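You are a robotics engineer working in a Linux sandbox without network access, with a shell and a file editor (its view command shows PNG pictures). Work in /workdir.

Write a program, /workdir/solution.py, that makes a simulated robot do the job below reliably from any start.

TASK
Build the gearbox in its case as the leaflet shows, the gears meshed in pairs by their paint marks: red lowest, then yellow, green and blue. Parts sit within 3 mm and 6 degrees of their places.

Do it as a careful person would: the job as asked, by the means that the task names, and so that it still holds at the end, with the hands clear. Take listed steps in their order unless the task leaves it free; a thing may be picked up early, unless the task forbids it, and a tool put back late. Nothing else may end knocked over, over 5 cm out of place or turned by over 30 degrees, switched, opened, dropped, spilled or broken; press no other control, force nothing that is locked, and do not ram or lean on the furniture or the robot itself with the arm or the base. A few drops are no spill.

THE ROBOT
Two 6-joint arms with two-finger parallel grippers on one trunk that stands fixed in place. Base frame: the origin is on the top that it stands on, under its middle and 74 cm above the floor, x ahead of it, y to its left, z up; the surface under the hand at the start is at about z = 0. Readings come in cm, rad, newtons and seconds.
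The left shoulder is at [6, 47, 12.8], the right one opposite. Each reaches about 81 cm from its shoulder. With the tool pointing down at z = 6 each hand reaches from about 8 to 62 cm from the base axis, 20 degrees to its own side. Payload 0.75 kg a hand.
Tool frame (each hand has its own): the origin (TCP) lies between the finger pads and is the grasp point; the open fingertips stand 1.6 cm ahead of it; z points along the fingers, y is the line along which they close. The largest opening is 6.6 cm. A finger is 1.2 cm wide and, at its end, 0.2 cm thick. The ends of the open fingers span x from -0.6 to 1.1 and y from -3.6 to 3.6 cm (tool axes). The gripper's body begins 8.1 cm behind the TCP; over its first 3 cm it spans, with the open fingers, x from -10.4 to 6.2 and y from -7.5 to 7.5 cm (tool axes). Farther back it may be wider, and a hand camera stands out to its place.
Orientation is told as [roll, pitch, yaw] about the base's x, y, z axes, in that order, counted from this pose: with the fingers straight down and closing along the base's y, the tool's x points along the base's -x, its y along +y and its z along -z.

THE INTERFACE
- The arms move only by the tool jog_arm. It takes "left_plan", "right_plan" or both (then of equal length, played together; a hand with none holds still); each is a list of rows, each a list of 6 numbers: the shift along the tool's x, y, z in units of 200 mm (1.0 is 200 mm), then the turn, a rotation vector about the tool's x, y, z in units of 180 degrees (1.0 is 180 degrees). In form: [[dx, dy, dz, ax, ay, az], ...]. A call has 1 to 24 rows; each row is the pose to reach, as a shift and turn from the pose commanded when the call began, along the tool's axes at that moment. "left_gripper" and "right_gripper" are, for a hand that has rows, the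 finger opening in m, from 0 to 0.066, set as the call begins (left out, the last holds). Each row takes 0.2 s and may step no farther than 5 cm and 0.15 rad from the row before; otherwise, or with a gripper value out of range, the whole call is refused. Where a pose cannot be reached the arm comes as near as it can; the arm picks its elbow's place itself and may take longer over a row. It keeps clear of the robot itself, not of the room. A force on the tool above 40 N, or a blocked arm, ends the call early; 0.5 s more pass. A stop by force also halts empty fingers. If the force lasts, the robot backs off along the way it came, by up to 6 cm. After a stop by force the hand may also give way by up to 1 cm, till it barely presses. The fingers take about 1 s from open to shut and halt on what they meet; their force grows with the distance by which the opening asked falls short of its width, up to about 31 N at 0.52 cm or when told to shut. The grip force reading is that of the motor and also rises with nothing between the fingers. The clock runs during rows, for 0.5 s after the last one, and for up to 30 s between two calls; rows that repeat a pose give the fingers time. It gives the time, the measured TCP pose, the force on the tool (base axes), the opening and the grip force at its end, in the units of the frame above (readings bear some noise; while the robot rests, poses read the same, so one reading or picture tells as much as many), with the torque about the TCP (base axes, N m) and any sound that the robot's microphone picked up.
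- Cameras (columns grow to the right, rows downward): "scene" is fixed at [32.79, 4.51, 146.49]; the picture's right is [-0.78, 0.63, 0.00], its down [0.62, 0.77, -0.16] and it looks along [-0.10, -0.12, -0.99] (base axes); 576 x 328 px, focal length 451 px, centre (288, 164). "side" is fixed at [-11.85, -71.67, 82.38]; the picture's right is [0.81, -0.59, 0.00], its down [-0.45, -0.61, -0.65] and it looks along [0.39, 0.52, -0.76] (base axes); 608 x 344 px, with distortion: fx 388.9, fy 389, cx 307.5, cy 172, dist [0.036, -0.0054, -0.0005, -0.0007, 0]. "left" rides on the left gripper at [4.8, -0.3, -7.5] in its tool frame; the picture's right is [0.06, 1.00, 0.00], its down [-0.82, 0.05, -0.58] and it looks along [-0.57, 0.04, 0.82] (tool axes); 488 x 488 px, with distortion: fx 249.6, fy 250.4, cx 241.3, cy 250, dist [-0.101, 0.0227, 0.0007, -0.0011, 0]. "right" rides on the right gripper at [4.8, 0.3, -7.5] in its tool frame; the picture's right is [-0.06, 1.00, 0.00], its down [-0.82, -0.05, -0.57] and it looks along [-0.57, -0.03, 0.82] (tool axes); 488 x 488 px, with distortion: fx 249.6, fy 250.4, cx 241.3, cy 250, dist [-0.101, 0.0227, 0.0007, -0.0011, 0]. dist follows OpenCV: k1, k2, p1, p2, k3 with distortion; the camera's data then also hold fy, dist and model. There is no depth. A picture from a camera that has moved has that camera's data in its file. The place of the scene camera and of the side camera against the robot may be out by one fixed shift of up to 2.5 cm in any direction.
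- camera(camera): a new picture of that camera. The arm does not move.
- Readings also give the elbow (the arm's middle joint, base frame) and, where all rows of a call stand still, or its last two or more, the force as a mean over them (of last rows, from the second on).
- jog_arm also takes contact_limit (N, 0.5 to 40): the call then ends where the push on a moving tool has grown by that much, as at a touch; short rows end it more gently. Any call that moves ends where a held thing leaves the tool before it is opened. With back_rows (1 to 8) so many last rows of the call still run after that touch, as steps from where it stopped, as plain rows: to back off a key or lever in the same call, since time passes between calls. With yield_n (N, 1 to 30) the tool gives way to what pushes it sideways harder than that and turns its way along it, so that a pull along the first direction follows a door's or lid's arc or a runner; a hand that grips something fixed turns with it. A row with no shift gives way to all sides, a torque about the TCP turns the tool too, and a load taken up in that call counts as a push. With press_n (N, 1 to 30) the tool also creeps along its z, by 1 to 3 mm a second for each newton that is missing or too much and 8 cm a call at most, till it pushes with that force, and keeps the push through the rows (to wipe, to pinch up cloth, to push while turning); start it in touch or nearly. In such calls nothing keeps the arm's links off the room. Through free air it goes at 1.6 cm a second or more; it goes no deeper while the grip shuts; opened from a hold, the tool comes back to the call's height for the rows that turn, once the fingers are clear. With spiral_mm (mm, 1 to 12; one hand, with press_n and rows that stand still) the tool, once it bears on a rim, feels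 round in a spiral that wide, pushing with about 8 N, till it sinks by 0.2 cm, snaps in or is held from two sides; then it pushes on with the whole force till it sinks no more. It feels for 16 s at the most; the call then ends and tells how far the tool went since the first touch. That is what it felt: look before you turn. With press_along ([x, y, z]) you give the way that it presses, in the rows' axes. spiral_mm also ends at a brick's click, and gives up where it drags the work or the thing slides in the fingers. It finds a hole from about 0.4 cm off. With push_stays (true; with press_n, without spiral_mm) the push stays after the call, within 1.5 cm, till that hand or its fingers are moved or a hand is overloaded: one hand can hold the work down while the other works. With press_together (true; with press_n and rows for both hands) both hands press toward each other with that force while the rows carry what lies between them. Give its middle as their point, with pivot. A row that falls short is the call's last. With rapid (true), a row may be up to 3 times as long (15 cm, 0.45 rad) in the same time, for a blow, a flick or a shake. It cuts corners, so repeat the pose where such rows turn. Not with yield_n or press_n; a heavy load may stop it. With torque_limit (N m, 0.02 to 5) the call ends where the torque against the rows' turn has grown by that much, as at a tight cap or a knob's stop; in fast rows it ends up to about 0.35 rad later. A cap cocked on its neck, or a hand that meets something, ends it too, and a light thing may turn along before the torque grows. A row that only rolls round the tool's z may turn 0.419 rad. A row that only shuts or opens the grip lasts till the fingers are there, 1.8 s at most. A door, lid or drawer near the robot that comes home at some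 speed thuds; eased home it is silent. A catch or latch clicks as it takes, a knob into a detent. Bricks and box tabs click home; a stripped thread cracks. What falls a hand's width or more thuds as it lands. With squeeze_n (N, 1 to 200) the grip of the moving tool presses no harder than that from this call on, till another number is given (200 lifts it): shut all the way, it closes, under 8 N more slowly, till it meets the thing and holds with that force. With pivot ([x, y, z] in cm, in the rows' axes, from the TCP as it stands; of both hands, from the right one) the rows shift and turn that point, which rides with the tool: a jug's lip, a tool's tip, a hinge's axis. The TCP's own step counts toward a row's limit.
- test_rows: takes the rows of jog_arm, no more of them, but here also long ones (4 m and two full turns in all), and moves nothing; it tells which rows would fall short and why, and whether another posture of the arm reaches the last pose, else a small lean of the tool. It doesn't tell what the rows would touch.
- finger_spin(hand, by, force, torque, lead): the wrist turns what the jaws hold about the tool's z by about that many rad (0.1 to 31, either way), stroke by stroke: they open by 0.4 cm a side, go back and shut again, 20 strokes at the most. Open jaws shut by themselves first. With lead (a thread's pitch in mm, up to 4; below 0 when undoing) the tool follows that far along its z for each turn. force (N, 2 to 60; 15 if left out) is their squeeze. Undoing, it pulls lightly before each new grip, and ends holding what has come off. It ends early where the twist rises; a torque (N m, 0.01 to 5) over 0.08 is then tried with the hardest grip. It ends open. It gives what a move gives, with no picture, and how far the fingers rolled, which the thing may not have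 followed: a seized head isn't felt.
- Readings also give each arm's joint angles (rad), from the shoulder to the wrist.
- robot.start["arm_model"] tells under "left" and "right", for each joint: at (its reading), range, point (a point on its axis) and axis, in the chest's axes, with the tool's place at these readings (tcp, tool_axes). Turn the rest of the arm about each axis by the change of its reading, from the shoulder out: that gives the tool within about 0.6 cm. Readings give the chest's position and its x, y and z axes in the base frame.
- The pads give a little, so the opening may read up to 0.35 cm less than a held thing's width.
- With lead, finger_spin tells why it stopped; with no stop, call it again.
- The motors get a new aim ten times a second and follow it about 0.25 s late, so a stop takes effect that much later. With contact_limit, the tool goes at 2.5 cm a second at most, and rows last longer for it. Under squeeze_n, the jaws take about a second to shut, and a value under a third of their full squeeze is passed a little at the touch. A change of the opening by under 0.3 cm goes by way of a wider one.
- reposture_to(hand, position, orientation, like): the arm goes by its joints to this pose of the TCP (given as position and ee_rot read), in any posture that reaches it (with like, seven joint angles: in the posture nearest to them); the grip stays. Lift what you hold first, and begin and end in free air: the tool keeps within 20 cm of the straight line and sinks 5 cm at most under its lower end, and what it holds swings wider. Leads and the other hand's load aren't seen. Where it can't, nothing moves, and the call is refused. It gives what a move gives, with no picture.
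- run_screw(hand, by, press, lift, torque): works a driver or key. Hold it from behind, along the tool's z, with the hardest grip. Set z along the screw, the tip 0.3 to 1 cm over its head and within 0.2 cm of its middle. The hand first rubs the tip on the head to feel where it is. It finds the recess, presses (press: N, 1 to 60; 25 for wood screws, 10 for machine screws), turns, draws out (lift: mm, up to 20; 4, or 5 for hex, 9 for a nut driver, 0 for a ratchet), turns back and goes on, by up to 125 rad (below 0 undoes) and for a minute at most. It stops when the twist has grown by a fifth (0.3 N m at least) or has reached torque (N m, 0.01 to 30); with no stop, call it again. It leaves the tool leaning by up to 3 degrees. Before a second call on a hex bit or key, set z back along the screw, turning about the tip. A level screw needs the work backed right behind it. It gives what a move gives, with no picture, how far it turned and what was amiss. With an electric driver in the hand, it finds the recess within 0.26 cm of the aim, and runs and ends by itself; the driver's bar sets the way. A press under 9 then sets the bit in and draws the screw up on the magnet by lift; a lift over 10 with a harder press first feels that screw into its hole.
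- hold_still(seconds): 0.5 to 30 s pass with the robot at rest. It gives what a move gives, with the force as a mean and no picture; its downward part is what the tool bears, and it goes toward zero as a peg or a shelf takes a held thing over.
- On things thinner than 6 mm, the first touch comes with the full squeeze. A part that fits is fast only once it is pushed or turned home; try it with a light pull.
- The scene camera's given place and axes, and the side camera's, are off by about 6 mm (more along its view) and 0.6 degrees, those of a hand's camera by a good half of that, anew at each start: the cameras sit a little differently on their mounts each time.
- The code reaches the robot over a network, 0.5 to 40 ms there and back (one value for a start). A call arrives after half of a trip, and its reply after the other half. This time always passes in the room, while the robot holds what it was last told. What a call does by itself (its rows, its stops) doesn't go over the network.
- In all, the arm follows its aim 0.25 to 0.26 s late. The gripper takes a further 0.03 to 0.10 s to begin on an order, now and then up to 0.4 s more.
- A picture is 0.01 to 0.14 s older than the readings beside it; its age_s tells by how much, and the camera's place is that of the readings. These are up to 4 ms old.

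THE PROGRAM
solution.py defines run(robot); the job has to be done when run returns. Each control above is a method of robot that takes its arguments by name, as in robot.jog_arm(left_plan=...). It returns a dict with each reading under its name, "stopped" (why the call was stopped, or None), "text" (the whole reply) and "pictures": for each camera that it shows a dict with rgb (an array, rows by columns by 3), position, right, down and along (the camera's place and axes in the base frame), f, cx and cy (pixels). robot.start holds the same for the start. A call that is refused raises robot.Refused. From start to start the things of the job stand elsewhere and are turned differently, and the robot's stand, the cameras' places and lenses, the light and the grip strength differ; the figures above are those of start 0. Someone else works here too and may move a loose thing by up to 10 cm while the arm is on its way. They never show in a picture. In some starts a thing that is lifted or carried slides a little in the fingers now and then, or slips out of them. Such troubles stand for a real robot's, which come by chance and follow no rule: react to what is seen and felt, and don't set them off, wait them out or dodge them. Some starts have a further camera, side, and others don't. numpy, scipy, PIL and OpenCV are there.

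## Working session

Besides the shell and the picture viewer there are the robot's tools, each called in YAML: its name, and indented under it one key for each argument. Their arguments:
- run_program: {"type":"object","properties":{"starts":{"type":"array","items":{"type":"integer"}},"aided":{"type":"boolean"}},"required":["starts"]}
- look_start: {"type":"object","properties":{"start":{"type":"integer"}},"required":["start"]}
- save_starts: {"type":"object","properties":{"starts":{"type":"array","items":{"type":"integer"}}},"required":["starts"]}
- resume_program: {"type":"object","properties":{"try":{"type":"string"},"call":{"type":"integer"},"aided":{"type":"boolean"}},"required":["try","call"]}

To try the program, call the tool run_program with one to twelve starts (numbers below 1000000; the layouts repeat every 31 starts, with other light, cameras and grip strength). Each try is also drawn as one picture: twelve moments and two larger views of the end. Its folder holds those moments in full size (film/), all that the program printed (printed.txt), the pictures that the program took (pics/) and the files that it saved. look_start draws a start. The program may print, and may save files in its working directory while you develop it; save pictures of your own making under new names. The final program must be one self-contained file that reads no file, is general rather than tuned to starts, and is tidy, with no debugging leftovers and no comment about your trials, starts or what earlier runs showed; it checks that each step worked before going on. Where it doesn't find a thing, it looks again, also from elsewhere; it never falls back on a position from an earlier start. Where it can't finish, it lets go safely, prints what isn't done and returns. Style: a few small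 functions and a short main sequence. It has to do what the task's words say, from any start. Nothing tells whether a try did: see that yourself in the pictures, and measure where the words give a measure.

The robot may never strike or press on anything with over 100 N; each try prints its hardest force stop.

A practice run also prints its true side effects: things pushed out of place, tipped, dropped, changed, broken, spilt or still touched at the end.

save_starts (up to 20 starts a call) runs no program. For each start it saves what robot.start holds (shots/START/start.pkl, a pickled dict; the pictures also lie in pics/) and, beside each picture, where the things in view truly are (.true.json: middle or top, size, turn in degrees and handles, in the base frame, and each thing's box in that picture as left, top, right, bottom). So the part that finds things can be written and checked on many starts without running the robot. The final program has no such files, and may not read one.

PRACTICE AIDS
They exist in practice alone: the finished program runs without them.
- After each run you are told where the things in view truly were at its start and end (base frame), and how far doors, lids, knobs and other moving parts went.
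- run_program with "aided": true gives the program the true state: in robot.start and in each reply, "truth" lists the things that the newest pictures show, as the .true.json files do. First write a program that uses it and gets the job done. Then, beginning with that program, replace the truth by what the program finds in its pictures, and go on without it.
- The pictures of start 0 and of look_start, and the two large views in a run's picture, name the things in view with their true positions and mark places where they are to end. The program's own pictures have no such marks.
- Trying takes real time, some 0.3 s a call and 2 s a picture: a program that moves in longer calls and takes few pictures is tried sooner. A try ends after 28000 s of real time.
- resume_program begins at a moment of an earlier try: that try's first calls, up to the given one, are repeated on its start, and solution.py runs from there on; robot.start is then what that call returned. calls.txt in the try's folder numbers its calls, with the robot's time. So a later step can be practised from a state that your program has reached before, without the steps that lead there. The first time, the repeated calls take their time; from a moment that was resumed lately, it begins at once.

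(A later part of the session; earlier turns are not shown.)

run_program:
  starts: [3,24,28,21]
  aided: true

```text
start 3: the program ran to its end; ended at 167 s after 117 calls; force stops 0; side effects: none; picture: runs/007_start3/film.png
truly, at the start (base frame, cm): small ball bearing middle [25.3, 11.9, 0.6], turned 147.0 degrees; input shaft middle [52.2, 21.1, 7.0], turned -79.0 degrees; red marked input gear middle [39.6, 27.4, 0.9], turned -135.0 degrees; yellow marked input gear middle [15.9, 14.4, 0.9], turned -110.0 degrees; green marked input gear middle [29.2, 34.6, 0.9], turned 1.0 degrees; blue marked input gear middle [22.0, 36.1, 0.9], turned -75.0 degrees; small shaft washer middle [38.1, 36.4, 1.5], turned -104.0 degrees; large ball bearing middle [45.1, -18.2, 0.6], turned 18.0 degrees; output shaft middle [54.7, -10.2, 6.4], turned -87.0 degrees; red marked output gear middle [17.2, -25.0, 0.9], turned 51.0 degrees; yellow marked output gear middle [33.6, -22.9, 0.9], turned -59.0 degrees; green marked output gear middle [22.5, -2.6, 0.9], turned -140.0 degrees; blue marked output gear middle [37.3, -10.8, 0.9], turned -22.0 degrees; large shaft washer middle [42.1, -25.8, 1.5], turned -90.0 degrees; selector drum middle [65.5, 49.6, 5.1], turned -77.0 degrees; bearing plate middle [68.8, -22.9, 0.5], turned 111.0 degrees
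truly, at the end (base frame, cm): small ball bearing middle [25.3, 11.9, 0.6], turned 147.0 degrees; input shaft middle [52.2, 21.1, 7.0], turned -79.0 degrees; red marked input gear middle [39.6, 27.4, 0.9], turned -135.0 degrees; yellow marked input gear middle [15.9, 14.4, 0.9], turned -110.0 degrees; green marked input gear middle [29.2, 34.6, 0.9], turned 1.0 degrees; blue marked input gear middle [22.0, 36.1, 0.9], turned -75.0 degrees; small shaft washer middle [38.1, 36.4, 1.5], turned -104.0 degrees; large ball bearing middle [45.1, -18.2, 0.6], turned 18.0 degrees; output shaft middle [54.7, -10.2, 6.4], turned -87.0 degrees; red marked output gear middle [17.2, -25.0, 0.9], turned 51.0 degrees; yellow marked output gear middle [33.6, -22.9, 0.9], turned -59.0 degrees; green marked output gear middle [22.5, -2.6, 0.9], turned -140.0 degrees; blue marked output gear middle [37.3, -10.8, 0.9], turned -22.0 degrees; large shaft washer middle [42.1, -25.8, 1.5], turned -90.0 degrees; selector drum middle [65.5, 49.6, 5.1], turned -77.0 degrees; bearing plate middle [68.8, -22.9, 0.5], turned 111.0 degrees

start 24: the program ran to its end; ended at 178 s after 132 calls; force stops 0; side effects: none; picture: runs/007_start24/film.png
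truly, at the start (base frame, cm): small ball bearing middle [13.8, 32.9, 0.6], turned -111.0 degrees; input shaft middle [57.3, 20.9, 7.0], turned -75.0 degrees; red marked input gear middle [42.0, 17.2, 0.9], turned 17.0 degrees; yellow marked input gear middle [29.9, 24.1, 0.9], turned -26.0 degrees; green marked input gear middle [42.6, 26.4, 0.9], turned -78.0 degrees; blue marked input gear middle [34.3, 33.8, 0.9], turned -13.0 degrees; small shaft washer middle [41.9, 42.7, 1.5], turned -81.0 degrees; large ball bearing middle [28.8, -10.0, 0.6], turned 125.0 degrees; output shaft middle [53.3, -20.0, 6.4], turned -103.0 degrees; red marked output gear middle [29.3, -37.5, 0.9], turned -114.0 degrees; yellow marked output gear middle [40.0, -25.9, 0.9], turned -68.0 degrees; green marked output gear middle [27.3, -24.4, 0.9], turned -61.0 degrees; blue marked output gear middle [41.0, -17.5, 0.9], turned 21.0 degrees; large shaft washer middle [50.6, -30.1, 1.5], turned -94.0 degrees; selector drum middle [67.2, 29.2, 1.9], turned -106.0 degrees; bearing plate middle [50.3, -49.5, 0.5], turned -128.0 degrees
truly, at the end (base frame, cm): small ball bearing middle [13.8, 32.9, 0.6], turned -111.0 degrees; input shaft middle [57.3, 20.9, 7.0], turned -75.0 degrees; red marked input gear middle [42.0, 17.2, 0.9], turned 17.0 degrees; yellow marked input gear middle [29.9, 24.1, 0.9], turned -26.0 degrees; green marked input gear middle [42.6, 26.4, 0.9], turned -78.0 degrees; blue marked input gear middle [34.3, 33.8, 0.9], turned -13.0 degrees; small shaft washer middle [41.9, 42.7, 1.5], turned -81.0 degrees; large ball bearing middle [28.8, -10.0, 0.6], turned 125.0 degrees; output shaft middle [53.3, -20.0, 6.4], turned -103.0 degrees; red marked output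 gear middle [29.3, -37.5, 0.9], turned -114.0 degrees; yellow marked output gear middle [40.0, -25.9, 0.9], turned -68.0 degrees; green marked output gear middle [27.3, -24.4, 0.9], turned -61.0 degrees; blue marked output gear middle [41.0, -17.5, 0.9], turned 21.0 degrees; large shaft washer middle [50.6, -30.1, 1.5], turned -94.0 degrees; selector drum middle [67.2, 29.2, 1.9], turned -106.0 degrees; bearing plate middle [50.3, -49.5, 0.5], turned -128.0 degrees

start 28: the program ran to its end; ended at 170 s after 119 calls; force stops 0; side effects: none; picture: runs/007_start28/film.png
truly, at the start (base frame, cm): small ball bearing middle [11.2, 18.1, 0.6], turned 47.0 degrees; input shaft middle [41.9, -3.6, 7.0], turned -58.0 degrees; red marked input gear middle [31.6, 4.5, 0.9], turned -170.0 degrees; yellow marked input gear middle [16.6, -6.7, 0.9], turned 74.0 degrees; green marked input gear middle [22.3, 14.1, 0.9], turned -84.0 degrees; blue marked input gear middle [9.5, 6.0, 0.9], turned -8.0 degrees; small shaft washer middle [34.5, 16.3, 1.5], turned -87.0 degrees; large ball bearing middle [42.9, -56.3, 0.6], turned -107.0 degrees; output shaft middle [44.2, -29.7, 6.4], turned -57.0 degrees; red marked output gear middle [25.3, -36.2, 0.9], turned -9.0 degrees; yellow marked output gear middle [41.1, -46.2, 0.9], turned -169.0 degrees; green marked output gear middle [21.3, -25.2, 0.9], turned 106.0 degrees; blue marked output gear middle [31.9, -28.3, 0.9], turned 165.0 degrees; large shaft washer middle [22.5, -47.7, 1.5], turned -86.0 degrees; selector drum middle [24.5, 31.6, 5.1], turned 92.0 degrees; bearing plate middle [55.0, -51.3, 0.5], turned -149.0 degrees
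truly, at the end (base frame, cm): small ball bearing middle [11.2, 18.1, 0.6], turned 47.0 degrees; input shaft middle [41.9, -3.6, 7.0], turned -58.0 degrees; red marked input gear middle [31.6, 4.5, 0.9], turned -170.0 degrees; yellow marked input gear middle [16.6, -6.7, 0.9], turned 74.0 degrees; green marked input gear middle [22.3, 14.1, 0.9], turned -84.0 degrees; blue marked input gear middle [9.5, 6.0, 0.9], turned -8.0 degrees; small shaft washer middle [34.5, 16.3, 1.5], turned -87.0 degrees; large ball bearing middle [42.9, -56.3, 0.6], turned -107.0 degrees; output shaft middle [44.2, -29.7, 6.4], turned -57.0 degrees; red marked output gear middle [25.3, -36.2, 0.9], turned -9.0 degrees; yellow marked output gear middle [41.1, -46.2, 0.9], turned -169.0 degrees; green marked output gear middle [21.3, -25.2, 0.9], turned 106.0 degrees; blue marked output gear middle [31.9, -28.3, 0.9], turned 165.0 degrees; large shaft washer middle [22.5, -47.7, 1.5], turned -86.0 degrees; selector drum middle [24.5, 31.6, 5.1], turned 92.0 degrees; bearing plate middle [55.0, -51.3, 0.5], turned -149.0 degrees

start 21: the program ran to its end; ended at 174 s after 127 calls; force stops 0; side effects: none; picture: runs/007_start21/film.png
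truly, at the start (base frame, cm): small ball bearing middle [33.8, 46.4, 0.6], turned 30.0 degrees; input shaft middle [27.8, 27.7, 7.0], turned -96.0 degrees; red marked input gear middle [25.6, 16.6, 0.9], turned -63.0 degrees; yellow marked input gear middle [15.1, 18.2, 0.9], turned -66.0 degrees; green marked input gear middle [19.8, 32.8, 0.9], turned 91.0 degrees; blue marked input gear middle [4.9, 29.7, 0.9], turned 146.0 degrees; small shaft washer middle [20.7, 40.0, 1.5], turned -103.0 degrees; large ball bearing middle [19.8, -39.4, 0.6], turned -9.0 degrees; output shaft middle [39.6, -15.6, 6.4], turned -66.0 degrees; red marked output gear middle [9.8, -29.4, 0.9], turned -71.0 degrees; yellow marked output gear middle [19.6, -18.7, 0.9], turned -77.0 degrees; green marked output gear middle [21.0, -29.4, 0.9], turned 29.0 degrees; blue marked output gear middle [28.6, -20.8, 0.9], turned -21.0 degrees; large shaft washer middle [28.6, -31.2, 1.5], turned -87.0 degrees; selector drum middle [53.0, 27.9, 5.1], turned 9.0 degrees; bearing plate middle [41.8, -34.7, 0.5], turned -146.0 degrees
truly, at the end (base frame, cm): small ball bearing middle [33.8, 46.4, 0.6], turned 30.0 degrees; input shaft middle [27.8, 27.7, 7.0], turned -96.0 degrees; red marked input gear middle [25.6, 16.6, 0.9], turned -63.0 degrees; yellow marked input gear middle [15.1, 18.2, 0.9], turned -66.0 degrees; green marked input gear middle [19.8, 32.8, 0.9], turned 91.0 degrees; blue marked input gear middle [4.9, 29.7, 0.9], turned 146.0 degrees; small shaft washer middle [20.7, 40.0, 1.5], turned -103.0 degrees; large ball bearing middle [19.8, -39.4, 0.6], turned -9.0 degrees; output shaft middle [39.6, -15.6, 6.4], turned -66.0 degrees; red marked output gear middle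 [9.8, -29.4, 0.9], turned -71.0 degrees; yellow marked output gear middle [19.6, -18.7, 0.9], turned -77.0 degrees; green marked output gear middle [21.0, -29.4, 0.9], turned 29.0 degrees; blue marked output gear middle [28.6, -20.8, 0.9], turned -21.0 degrees; large shaft washer middle [28.6, -31.2, 1.5], turned -87.0 degrees; selector drum middle [53.0, 27.9, 5.1], turned 9.0 degrees; bearing plate middle [41.8, -34.7, 0.5], turned -146.0 degrees
```

```bash
cd /workdir; for s in 3 24 28 21; do echo == $s; head -16 runs/007_start$s/out.txt | awk '{printf "%s ", $NF}'; echo; tail -n +18 runs/007_start$s/out.txt; done; du -sh runs/007_start3; df -h /workdir | tail -1
```

```text
== 3
6 6 7 6 6 6 7 5 7 8 8 8 7 8 9 9 
[42.51  9.82] -0.011212665254088863 [0.18, 0.25, 0.15, 0.14, 0.15, 0.23, 0.21, 0.23, 0.2, 0.22, 0.23, 0.26, 0.25, 0.27]
[-1.06  0.35 -0.51  2.15 -1.8   0.48] [-0.13  0.5  -0.22] [-0.1   0.16  0.15]
[ 0.77  0.05 -0.34 -2.48 -1.    0.6 ] [0.13 0.1  0.35] [ 0.1  -0.07 -0.07]
settle left 2 [ 0.21 -0.04 -0.27] [-0.01  0.01 -0.09] [-0.01 -0.01  0.04] [-0.06  0.04  0.02] [  1.94 -16.51   8.91  -0.06  -3.26  -5.56]
settle left 10 [ 0.05  0.02 -0.03] [-0.    0.04 -0.02] [ 0.   -0.   -0.02] [ 0.01 -0.03  0.06] [-4.94  1.22 -2.08  6.12  4.99 -4.67]
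settle right 10 [ 0.07 -0.03 -0.44] [ 0.06  0.01 -0.09] [ 0.09  0.08 -0.29] [ 0.01 -0.04 -0.01] [  2.89 -14.6    8.95  -1.05  -3.49  -1.35]
settle right 3 [-0.01 -0.12  0.04] [0.01 0.02 0.01] [0.13 0.04 0.08] [0.02 0.01 0.02] [ 5.49 -3.56  3.02 -8.65 -2.83  6.49]
== 24
9 7 7 7 8 8 6 6 9 8 8 7 7 8 7 7 
[42.39  0.37] 0.0014268446490051853 [0.21, 0.21, 0.15, 0.24, 0.23, 0.16, 0.18, 0.21, 0.19, 0.4, 0.17, 0.22, 0.24, 0.2, 0.24, 0.19]
[ 1.61 -0.37  0.61 -2.66 -0.36 -0.05] [0.36 0.08 0.43] [-0.07  0.08  0.02]
[ 0.56  0.24 -0.32 -0.27 -1.81  1.02] [-0.1   0.46 -0.9 ] [ 0.09 -0.06 -0.01]
settle left 10 [ 0.42  0.01 -0.2 ] [ 0.11 -0.15 -0.01] [-0.09  0.08 -0.4 ] [ 0.05 -0.08 -0.09] [ -3.37 -17.07   8.35   4.41  -2.28  -0.53]
settle left 10 [ 0.05 -0.01  0.04] [-0.01  0.06  0.06] [ 0.09 -0.01  0.01] [ 0.01  0.02 -0.07] [-3.57 -6.29  1.79  9.94  1.43 -4.95]
settle right 10 [ 0.04  0.32 -0.28] [ 0.03 -0.01  0.03] [ 0.03  0.05 -0.22] [ 0.03  0.02 -0.01] [  1.92 -14.7    8.52   1.68  -3.32   0.76]
settle right 10 [ 0.17  0.07 -0.01] [ 0.04 -0.03  0.01] [ 0.02  0.01 -0.02] [0.01 0.07 0.01] [ 7.65  0.06  0.72 -5.26 -1.11  1.59]
== 28
9 7 9 7 6 9 6 7 9 8 8 7 7 8 8 8 
[ 32.02 -14.81] -0.00680769535008102 [0.22, 0.22, 0.23, 0.19, 0.21, 0.19, 0.18, 0.2, 0.19, 0.2, 0.19, 0.17, 0.17, 0.23, 0.19, 0.2]
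[ 0.06  0.12  0.38  0.79  0.29 -1.56] [ 0.08 -0.04  0.21] [-0.12 -0.14 -0.14]
[ 0.32 -0.18  0.05  0.01 -0.88 -2.44] [ 0.11 -0.46 -0.69] [-0.42  0.18  0.06]
settle left 10 [ 0.51 -0.02 -0.21] [0.03 0.03 0.03] [ 0.03 -0.04  0.43] [ 0.02 -0.1  -0.07] [-6.49 -2.04 -4.44  3.01  2.25 -3.09]
settle left 9 [ 0.11 -0.04  0.  ] [-0.    0.02 -0.07] [-0.03 -0.02 -0.1 ] [ 0.06 -0.05  0.15] [ -6.44   3.32   0.99  15.33  -3.49 -14.52]
settle right 3 [ 0.1   0.03 -0.12] [-0.02 -0.   -0.01] [ 0.12  0.1  -0.14] [-0.02 -0.02  0.12] [ -1.31 -28.75  29.66   5.14 -19.56   0.92]
settle right 5 [ 0.11 -0.19 -0.09] [-0.   -0.   -0.07] [0.17 0.07 0.21] [-0.03  0.03 -0.12] [-5.19 -6.17  1.33  2.44  0.37 -2.94]
== 21
8 6 6 6 6 7 6 6 7 7 8 6 7 7 8 6 
[27.19  0.28] 0.00712397273602591 [0.17, 0.18, 0.19, 0.25, 0.16, 0.18, 0.19, 0.22, 0.19, 0.19, 0.19, 0.19, 0.22, 0.16, 0.15, 0.18]
[-1.14  0.25 -0.07  3.72 -0.05  0.19] [0.22 0.16 0.  ] [-0.47  0.3   0.12]
[-0.77 -0.26 -0.06  2.72 -0.79 -5.88] [-0.11 -0.27 -0.07] [ 0.21 -0.21 -0.14]
settle left 10 [ 0.07 -0.11 -0.34] [ 0.01 -0.05 -0.01] [ 0.    0.01 -0.18] [-0.06  0.06  0.04] [ -3.07 -15.96   7.92   2.6   -1.81   0.5 ]
settle left 8 [ 0.16 -0.18  0.04] [-0.02 -0.02  0.04] [0.08 0.05 0.01] [-0.07 -0.02 -0.06] [-1.72 -3.11  0.71  5.14  2.77 -4.26]
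settle right 9 [ 0.04  0.07 -0.43] [0.02 0.01 0.05] [0.   0.15 0.07] [0.09 0.07 0.05] [ -2.34 -14.82  10.97   0.71  -5.92   3.74]
settle right 10 [-0.02 -0.12  0.03] [-0.04 -0.01 -0.13] [0.16 0.13 0.05] [-0.11 -0.13 -0.07] [  4.55   6.44  -9.65 -13.15   7.26   9.38]
41M	runs/007_start3
/dev/vda        252G  2.0G   80G   3% /
```

```bash
cd /workdir; ls; ls dev dev/src runs; wc -l dev/src/*.py; cat dev/src/10_geometry.py dev/src/20_arm.py
```

```text
dev
pics
runs
shots
solution.py
start0
dev:
build.sh
cal_005.pkl
common.py
errfit.py
fake.py
kin.py
lib0.py
lib1.py
meas.py
mont.py
sfm.py
sfm_005.pkl
sol.py
src
wrap.py
x_survey.py

dev/src:
10_geometry.py
20_arm.py
30_view.py
40_case.py
60_plan.py

runs:
003_start5
004_start0
005_start21
006_start5
007_start21
007_start24
007_start28
007_start3
   85 dev/src/10_geometry.py
  119 dev/src/20_arm.py
  129 dev/src/30_view.py
   75 dev/src/40_case.py
  115 dev/src/60_plan.py
  523 total
"""Builds the gearbox in its case with two arms and their hand cameras.

Lengths are in cm and angles in rad; poses are 4 x 4 matrices in the base frame.
"""
import itertools
from dataclasses import dataclass

import cv2
import numpy as np
from scipy.optimize import least_squares
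from scipy.spatial.transform import Rotation


class Trouble(Exception):
    """A step did not work."""


# ---------------------------------------------------------------- geometry

X, Y, Z = np.eye(3)
inv, norm = np.linalg.inv, np.linalg.norm


def turn(axis, angle):
    """Turn about x, y or z (0, 1, 2); an array of angles gives an array of poses."""
    i, j = (axis + 1) % 3, (axis + 2) % 3
    pose = np.tile(np.eye(4), np.shape(angle) + (1, 1))
    pose[..., i, i] = pose[..., j, j] = np.cos(angle)
    pose[..., j, i], pose[..., i, j] = np.sin(angle), -np.sin(angle)
    return pose


def shift(by):
    pose = np.tile(np.eye(4), np.shape(by)[:-1] + (1, 1))
    pose[..., :3, 3] = by
    return pose


def flat(x, y, yaw=0.0, z=0.0):
    return shift([x, y, z]) @ turn(2, yaw)


def twist(vector):
    """The pose of a shift and a rotation vector."""
    pose = shift(vector[:3])
    pose[:3, :3] = Rotation.from_rotvec(vector[3:]).as_matrix()
    return pose


def between(a, b):
    """The shift and rotation vector that lead from pose a to pose b, in a's axes."""
    step = inv(a) @ b
    return np.concatenate([step[..., :3, 3], Rotation.from_matrix(step[..., :3, :3]).as_rotvec()], -1)


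def apply(pose, points):
    return np.asarray(points) @ pose[:3, :3].T + pose[:3, 3]


def heading(vector):
    return np.arctan2(vector[1], vector[0])


def wrap(angle, period=2 * np.pi):
    return (angle + period / 2) % period - period / 2


def spokes(count):
    angles = np.arange(count) * 2 * np.pi / count
    return np.c_[np.cos(angles), np.sin(angles), np.zeros(count)]


def circle(centre, radius, count, facing=1):
    """An outline: rows of a point and the normal there, facing outward (1) or inward (-1)."""
    return np.c_[centre + radius * spokes(count), facing * spokes(count)]


def placed(pose, outline):
    return np.c_[apply(pose, outline[:, :3]), outline[:, 3:] @ pose[:3, :3].T]


def robust_fit(misfit, guess, scale):
    return least_squares(misfit, guess, loss="cauchy", f_scale=scale, x_scale="jac", max_nfev=12).x


# ---------------------------------------------------------------- arms

UPPER_ARM, FOREARM, HAND, ELBOW_CRANK = 30.585, 30.0, 19.97, 0.19596
JOINT_LOW = np.array([-3.0, -1.6, 0.55, -2.9, 0.25, -2.9])
JOINT_HIGH = np.array([3.0, 1.15, 2.95, 2.9, 2.12, 2.9])
JOINT_PLAY = np.array([0.0025, 0.009, 0.005, 0.003, 0.002, 0.003])
JOINT_STEP = np.array([0.0005, 0.001, 0.001, 0.0007, 0.0007, 0.002])
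ROW_UNITS = np.repeat([20.0, np.pi], 3)


class Arm:
    """One arm. Joints and poses are the true ones: the readings plus calibrated offsets."""

    def __init__(self, robot, side):
        self.robot, self.side = robot, side
        model, chest = robot.start["arm_model"][side], np.array(robot.start["chest position"])
        self.shoulder = chest + model["point"][1]
        self.signs = np.where([1, 0, 0, 1, 0, 1], np.sign(model["axis"][0][2]), 1)
        tool = shift(chest + model["tcp"])
        tool[:3, :3] = np.transpose(model["tool_axes"])
        self.mount = twist(between(tool, camera_pose(robot.start["pictures"][side])))
        self.offsets, self.mount_error, self.sag = np.zeros((3, 6))
        self.read(robot.start)
        self.aim = self.motors

    def forward(self, q):
        q = np.moveaxis(q, -1, 0)
        return (shift(self.shoulder) @ turn(2, q[0]) @ turn(1, q[1] + ELBOW_CRANK) @ shift(UPPER_ARM * Z)
                @ turn(1, q[2] - ELBOW_CRANK) @ shift(FOREARM * Z)
                @ turn(2, q[3]) @ turn(1, q[4]) @ turn(2, q[5]) @ shift(HAND * Z))

    def inverse(self, pose):
        x, y, z = np.moveaxis(pose[..., :3, 3] - HAND * pose[..., :3, 2] - self.shoulder, -1, 0)
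        cosine = (x * x + y * y + z * z - UPPER_ARM ** 2 - FOREARM ** 2) / (2 * UPPER_ARM * FOREARM)
        bend, waist = np.arccos(np.clip(cosine, -1, 1)), np.arctan2(y, x)
        upper = np.arctan2(np.hypot(x, y), z) - np.arctan2(FOREARM * np.sin(bend), UPPER_ARM + FOREARM * np.cos(bend))
        wrist = turn(1, -upper - bend) @ turn(2, -waist) @ pose
        return np.stack([waist, upper - ELBOW_CRANK, bend + ELBOW_CRANK, np.arctan2(wrist[..., 1, 2], wrist[..., 0, 2]),
                         np.arccos(np.clip(wrist[..., 2, 2], -1, 1)), np.arctan2(wrist[..., 2, 1], -wrist[..., 2, 0])], -1)

    def slack(self, pose):
        """How far the tightest joint is from its end at these poses; negative out of reach."""
        q = self.inverse(pose)
        return np.minimum(q - JOINT_LOW, JOINT_HIGH - q).min(-1)

    def rates(self, q, point):
        """How a point that rides with the tool moves with each joint."""
        moved = self.forward(np.vstack([q, q + 1e-5 * np.eye(6)])) @ np.r_[point, 1]
        return (moved[1:] - moved[0])[:, :3].T / 1e-5

    def read(self, reply):
        """Takes in a reply; the tool's position is told more finely than the joints and refines them."""
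        q = np.delete(reply[self.side + "_joint angles"], 2) * self.signs
        rest = reply[self.side + "_position"] - self.forward(q)[:3, 3]
        self.motors = q + np.linalg.pinv(self.rates(q, np.zeros(3))) @ rest
        self.width = reply[self.side + "_width"]
        self.force = np.array(reply[self.side + "_wrist_force"])

    @property
    def joints(self):
        return self.motors + self.offsets

    @property
    def pose(self):
        return self.forward(self.joints)

    def send(self, aims, **options):
        """Plays joint aims as rows; returns why the arm stopped early, or None."""
        for first in range(0, len(aims), 24):
            batch = np.array(aims[first:first + 24])
            rows = between(self.forward(self.aim), self.forward(batch)) / ROW_UNITS
            reply = self.robot.jog_arm(**{self.side + "_plan": rows.tolist()}, **options)
            self.read(reply)
            stopped = reply["stopped"] or ("out of reach" if "out of reach" in reply["text"] else None)
            self.aim = self.motors if stopped else batch[-1]
            if stopped:
                return stopped
        return None

    def follow(self, path, rest=0, **options):
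        """Follows a joint path, aiming ahead of each joint by its sag and its friction."""
        here, aim, way, aims = self.joints, self.aim, np.zeros(6), []
        for q in path:
            moves = np.abs(q - here) > JOINT_STEP
            way, here = np.where(moves, np.sign(q - here), way), np.where(moves, q, here)
            aim = np.where(moves, q - self.offsets + self.sag + way * JOINT_PLAY, aim)
            aims.append(aim)
        stopped = self.send(aims + aims[-1:] * rest, **options)
        if not stopped:
            sag = np.clip(aim - self.motors - way * JOINT_PLAY, -0.06, 0.06)
            self.sag = np.where(way != 0, sag, self.sag)
        return stopped

    def line(self, goal, step=2.0, **options):
        start = self.pose
        way = between(start, goal)
        count = int(max(norm(way[:3]) / step, norm(way[3:]) / 0.08)) + 1
        return self.follow([self.inverse(start @ twist(way * (k + 1) / count)) for k in range(count)], **options)

    def settle(self, goal, point, within):
        """Brings a point of the tool to its place at the goal; the wrist makes the last, finest steps."""
        for _ in range(10):
            miss = apply(goal, point) - apply(self.pose, point)
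            if np.abs(miss).max() > 0.12 or norm(between(self.pose, goal)[3:]) > 0.02:
                path = [self.inverse(goal)]
            elif norm(miss[:2]) > within:
                wrist = np.linalg.lstsq(self.rates(self.joints, point)[:2, 3:5], miss[:2], rcond=0.1)[0]
                path = [self.joints + np.r_[0, 0, 0, wrist, 0]]
            else:
                return
            self.follow(path)

    def grip(self, width, rows=4, **options):
        self.send([self.aim] * rows, **{self.side + "_gripper": float(np.clip(width / 100, 0, 0.066))}, **options)

    def look(self):
        return View(self.robot.camera(camera=self.side)["pictures"][self.side], self)
```

```bash
cd /workdir; cat dev/src/30_view.py dev/src/40_case.py
```

```text
# ---------------------------------------------------------------- pictures

FINGER_HULL = np.array([[0.95, -0.15, 1.8], [-0.45, -0.15, 1.8], [0.95, 0.5, 1.8], [3.1, 0.2, -3.2],
                        [3.1, 3.2, -3.2], [-3.1, 0.2, -3.2], [-3.1, 0.2, -7.0], [-3.1, 3.2, -7.0]])


def camera_pose(picture):
    pose = shift(picture["position"])
    pose[:3, :3] = Rotation.from_matrix(np.c_[picture["right"], picture["down"], picture["along"]]).as_matrix()
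    return pose


class View:
    """A picture and its camera. What the fingers hide, or the frame cuts off, reads as NaN."""

    def __init__(self, picture, arm=None):
        self.arm, self.pose = arm, camera_pose(picture)
        self.focal = np.array([picture["f"], picture.get("fy", picture["f"])])
        self.centre = np.array([picture["cx"], picture["cy"]])
        self.lens = picture.get("dist", np.zeros(5))
        self.rgb = picture["rgb"].astype(np.float32)
        if arm:
            self.motors = arm.inverse(self.pose @ inv(arm.mount))
            self.locate()
            for side in (1, -1):
                corners = self.project(apply(self.tool, (FINGER_HULL + arm.width / 2 * Y) * [1, side, 1]))
                cv2.fillConvexPoly(self.rgb, cv2.convexHull(corners.astype(np.int32)), (np.nan,) * 3)

    def locate(self):
        """Works out where the camera stood from the arm's present calibration."""
        self.tool = self.arm.forward(self.motors + self.arm.offsets)
        self.pose = self.tool @ self.arm.mount @ twist(self.arm.mount_error)

    def project(self, points):
        x, y, depth = np.moveaxis((points - self.pose[:3, 3]) @ self.pose[:3, :3], -1, 0)
        depth = np.maximum(depth, 0.5 * np.hypot(x, y) + 1e-6)
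        x, y = x / depth, y / depth
        k1, k2, p1, p2, k3 = self.lens
        r = x * x + y * y
        gain = 1 + r * (k1 + r * (k2 + r * k3)) + 2 * (p1 * y + p2 * x)
        return np.stack([x * gain + p2 * r, y * gain + p1 * r], -1) * self.focal + self.centre

    def colours(self, pixels):
        return cv2.remap(self.rgb, pixels.astype(np.float32), None, cv2.INTER_LINEAR, borderValue=(np.nan,) * 3)

    def from_above(self, centre, half, cell):
        """The level plane through centre as a square picture, and the place of each of its cells."""
        steps = np.arange(-half, half, cell)
        places = centre + steps[:, None, None] * X + steps[None, :, None] * Y
        return self.colours(self.project(places)), places

    def edges(self, outline, reach, tint):
        """For each point of an outline, where the tint rises most steeply along its normal.

        Returns the pixels, the normals in the picture and the steepness (0 where nothing is seen).
        """
        points, normals = outline[:, :3], outline[:, 3:]
        at = self.project(points)
        across = (self.project(points + 0.01 * np.cross(normals, Z)) - at)[:, ::-1] * [1, -1]
        across /= norm(across, axis=1, keepdims=True) + 1e-12
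        across *= np.sign(np.sum(across * (self.project(points + 0.01 * normals) - at), 1, keepdims=True))
        steps = np.arange(-reach - 1.25, reach + 1.3, 0.25)
        profile = self.colours(at[:, None] + steps[:, None] * across[:, None]) @ tint
        rise = profile[:, 8:] - profile[:, :-8]
        rise[np.isnan(rise).any(1)] = 0
        best = rise[:, 1:-1].argmax(1) + 1
        before, peak, after = (rise[np.arange(len(at)), best + k] for k in (-1, 0, 1))
        offset = steps[best + 4] + np.clip((before - after) / np.minimum(before + after - 2 * peak, -1e-6), -1, 1) / 8
        return at + offset[:, None] * across, across, np.where(peak >= np.maximum(before, after), peak, 0)


class Match:
    """The edges of a picture that lie near a thing's outline."""

    def __init__(self, view, pose, outline, reach, tint, least):
        pixels, across, steepness = view.edges(placed(pose, outline), reach, tint)
        found = steepness > least
        self.view, self.points, self.pixels, self.across = view, outline[found, :3], pixels[found], across[found]

    def misfit(self, pose):
        return np.sum((self.view.project(apply(pose, self.points)) - self.pixels) * self.across, 1)


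def blur(image, sigma):
    return cv2.GaussianBlur(image, (2 * int(2 * sigma) + 1,) * 2, sigma)


def around(image, radius, count):
    """The image as read at points on a circle round each cell."""
    return np.array([np.roll(image, tuple(np.rint(-radius * spoke[:2]).astype(int)), (0, 1)) for spoke in spokes(count)])


def peaks(score, least, apart, most):
    """The cells of the highest local maxima, best first."""
    score = np.nan_to_num(score, nan=-1e9).astype(np.float32)
    rows, columns = np.nonzero((score > least) & (score == cv2.dilate(score, np.ones((2 * apart + 1,) * 2))))
    order = np.argsort(-score[rows, columns])[:most]
    return rows[order], columns[order]


def polygon(corners, z, spacing):
    """The outline of a level polygon whose corners run anticlockwise."""
    corners = np.c_[corners, np.full(len(corners), z)]
    rows = []
    for a, b in zip(corners, np.roll(corners, -1, 0)):
        count = int(norm(b - a) / spacing) + 1
        rows += [np.r_[a + (b - a) * (k + 0.5) / count, np.cross(b - a, Z) / norm(b - a)] for k in range(count)]
    return np.array(rows)


def search_outline(view, outline, centre, half, cell, yaws):
    """The level pose at which the picture's edges best run along an outline, and how well (up to 1)."""
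    image, places = view.from_above(np.r_[centre[:2], outline[0, 2]], half, cell)
    along_x, along_y = np.gradient(blur(np.log(image + 15), 0.8), axis=(0, 1))
    field = np.nan_to_num(((along_x + 1j * along_y) ** 2).mean(2))
    field /= np.abs(field) + 0.025 ** 2
    size = int(norm(outline[:, :2], axis=1).max() / cell) + 1
    best = (-1, None)
    for yaw in yaws:
        turned = placed(turn(2, yaw), outline)
        kernel = np.zeros((2 * size + 1,) * 2, complex)
        np.add.at(kernel, tuple(np.rint(turned[:, :2].T / cell).astype(int) + size), (turned[:, 3:5] @ [1, 1j]) ** 2)
        score = sum(cv2.filter2D(part(field).copy(), -1, part(kernel) / len(outline), borderType=cv2.BORDER_CONSTANT)
                    for part in (np.real, np.imag))
        if score.max() > best[0]:
            best = score.max(), flat(*places.reshape(-1, 3)[score.argmax(), :2], yaw)
    return best


# ---------------------------------------------------------------- the case, and calibration on it

GREY = np.full(3, 1 / 3, np.float32)
RIM_TOP, BOSS_TOP, POCKET_FLOOR = 5.8, 4.67, 4.1
INPUT_AXIS, OUTPUT_AXIS, DRUM_AXIS = (0.0, 2.2), (0.0, -2.2), (5.6, 0.8)
RIM = np.array([[-7.149, -6.592], [-7.8, -3.25], [-8.002, 0.273], [-7.75, 3.7], [-6.770, 7.050], [-4.7, 9.4],
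                [-1.052, 10.281], [2.55, 9.8], [5.212, 7.870], [8.6, 5.95], [10.244, 3.452], [10.5, 0.2],
                [9.489, -3.294], [7.0, -5.8], [4.579, -8.179], [1.65, -9.8], [-1.819, -10.245], [-5.3, -9.15]])
BOLT_HOLES = RIM[::2]
RIM_OUTLINE = np.vstack([circle([x, y, RIM_TOP], radius, 16, facing) for x, y in BOLT_HOLES
                         for radius, facing in ((0.297, 1), (0.728, -1))])
BOSS_OUTLINE = np.vstack([circle([*axis, BOSS_TOP], radius, 32, facing) for axis, radii in (
    (INPUT_AXIS, (1.776, 2.464)), (OUTPUT_AXIS, (2.024, 2.712)), (DRUM_AXIS, (0.602, 1.602)))
    for radius, facing in zip(radii, (1, -1))])
CALIBRATION_SPREAD = np.array([0.02, 0.01, 0.015, 0.08, 0.03, 0.08, 0.3, 0.3, 0.3, 0.008, 0.008, 0.008])


def dark_holes(view, centre, half):
    """The places of small dark holes at the height of the case's rim."""
    image, places = view.from_above(np.r_[centre[:2], RIM_TOP], half, 0.08)
    grey = blur(image @ GREY, 1.2)
    collar = around(grey, 0.5 / 0.08, 8).min(0)
    return places[peaks((collar - grey) / (collar + 10), 0.1, 10, 50)]


def match_bolt_holes(holes, near=None):
    """Lays the pattern of bolt holes over seen holes; returns the case's pose and the matched pairs."""
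    seen, model = holes[:, 0] + 1j * holes[:, 1], BOLT_HOLES @ [1, 1j]
    a, b, i, j = np.ix_(*map(range, (len(seen), len(seen), 9, 9)))
    spin = (seen[a] - seen[b]) / (model[i] - model[j] + 1e-9)
    origin = seen[a] - spin * model[i]
    likely = (np.abs(np.abs(spin) - 1) < 0.09) & (i < j)
    if near is not None:
        likely &= (np.abs(origin - near[:2, 3] @ [1, 1j]) < 5) & (np.abs(spin - near[:2, 0] @ [1, 1j]) < 0.35)
    if not likely.any():
        return None, [], []
    spin, origin = spin[likely], origin[likely]
    gaps = np.abs((origin[:, None] + spin[:, None] * model)[..., None] - seen)
    best = np.clip(1 - gaps.min(2) ** 2 / 0.5, 0, 1).sum(1).argmax()
    pairs = np.flatnonzero(gaps[best].min(1) < 0.7)
    pose = flat(origin[best].real, origin[best].imag, np.angle(spin[best]))
    return pose, np.c_[BOLT_HOLES[pairs], np.full(len(pairs), RIM_TOP)], holes[gaps[best].argmin(1)[pairs]]


@dataclass
class Sighting:
    """Points of a thing and the pixels at which a picture shows them."""
    view: View
    points: np.ndarray
    pixels: np.ndarray

    def misfit(self, pose):
        return (self.view.project(apply(pose, self.points)) - self.pixels).ravel()


def adjust(arms, things, scale):
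    """Fits the arms' joint offsets and camera mounts to (pose, matches) of level things; returns their poses."""
    views = {match.view for _, matches in things for match in matches}
    count = 12 * len(arms)

    def adopt(values):
        for arm, own in zip(arms, values[:count].reshape(-1, 2, 6)):
            arm.offsets, arm.mount_error = own
        for view in views:
            view.locate()
        return [pose @ flat(*move) for (pose, _), move in zip(things, values[count:].reshape(-1, 3))]

    def misfit(values):
        errors = [match.misfit(pose) for pose, (_, matches) in zip(adopt(values), things) for match in matches]
        return np.concatenate(errors + [0.4 * values[:count] / np.tile(CALIBRATION_SPREAD, len(arms)), 0.01 * values[count:]])

    guess = np.concatenate([np.r_[arm.offsets, arm.mount_error] for arm in arms] + [np.zeros(3 * len(things))])
    return adopt(robust_fit(misfit, guess, scale))
```

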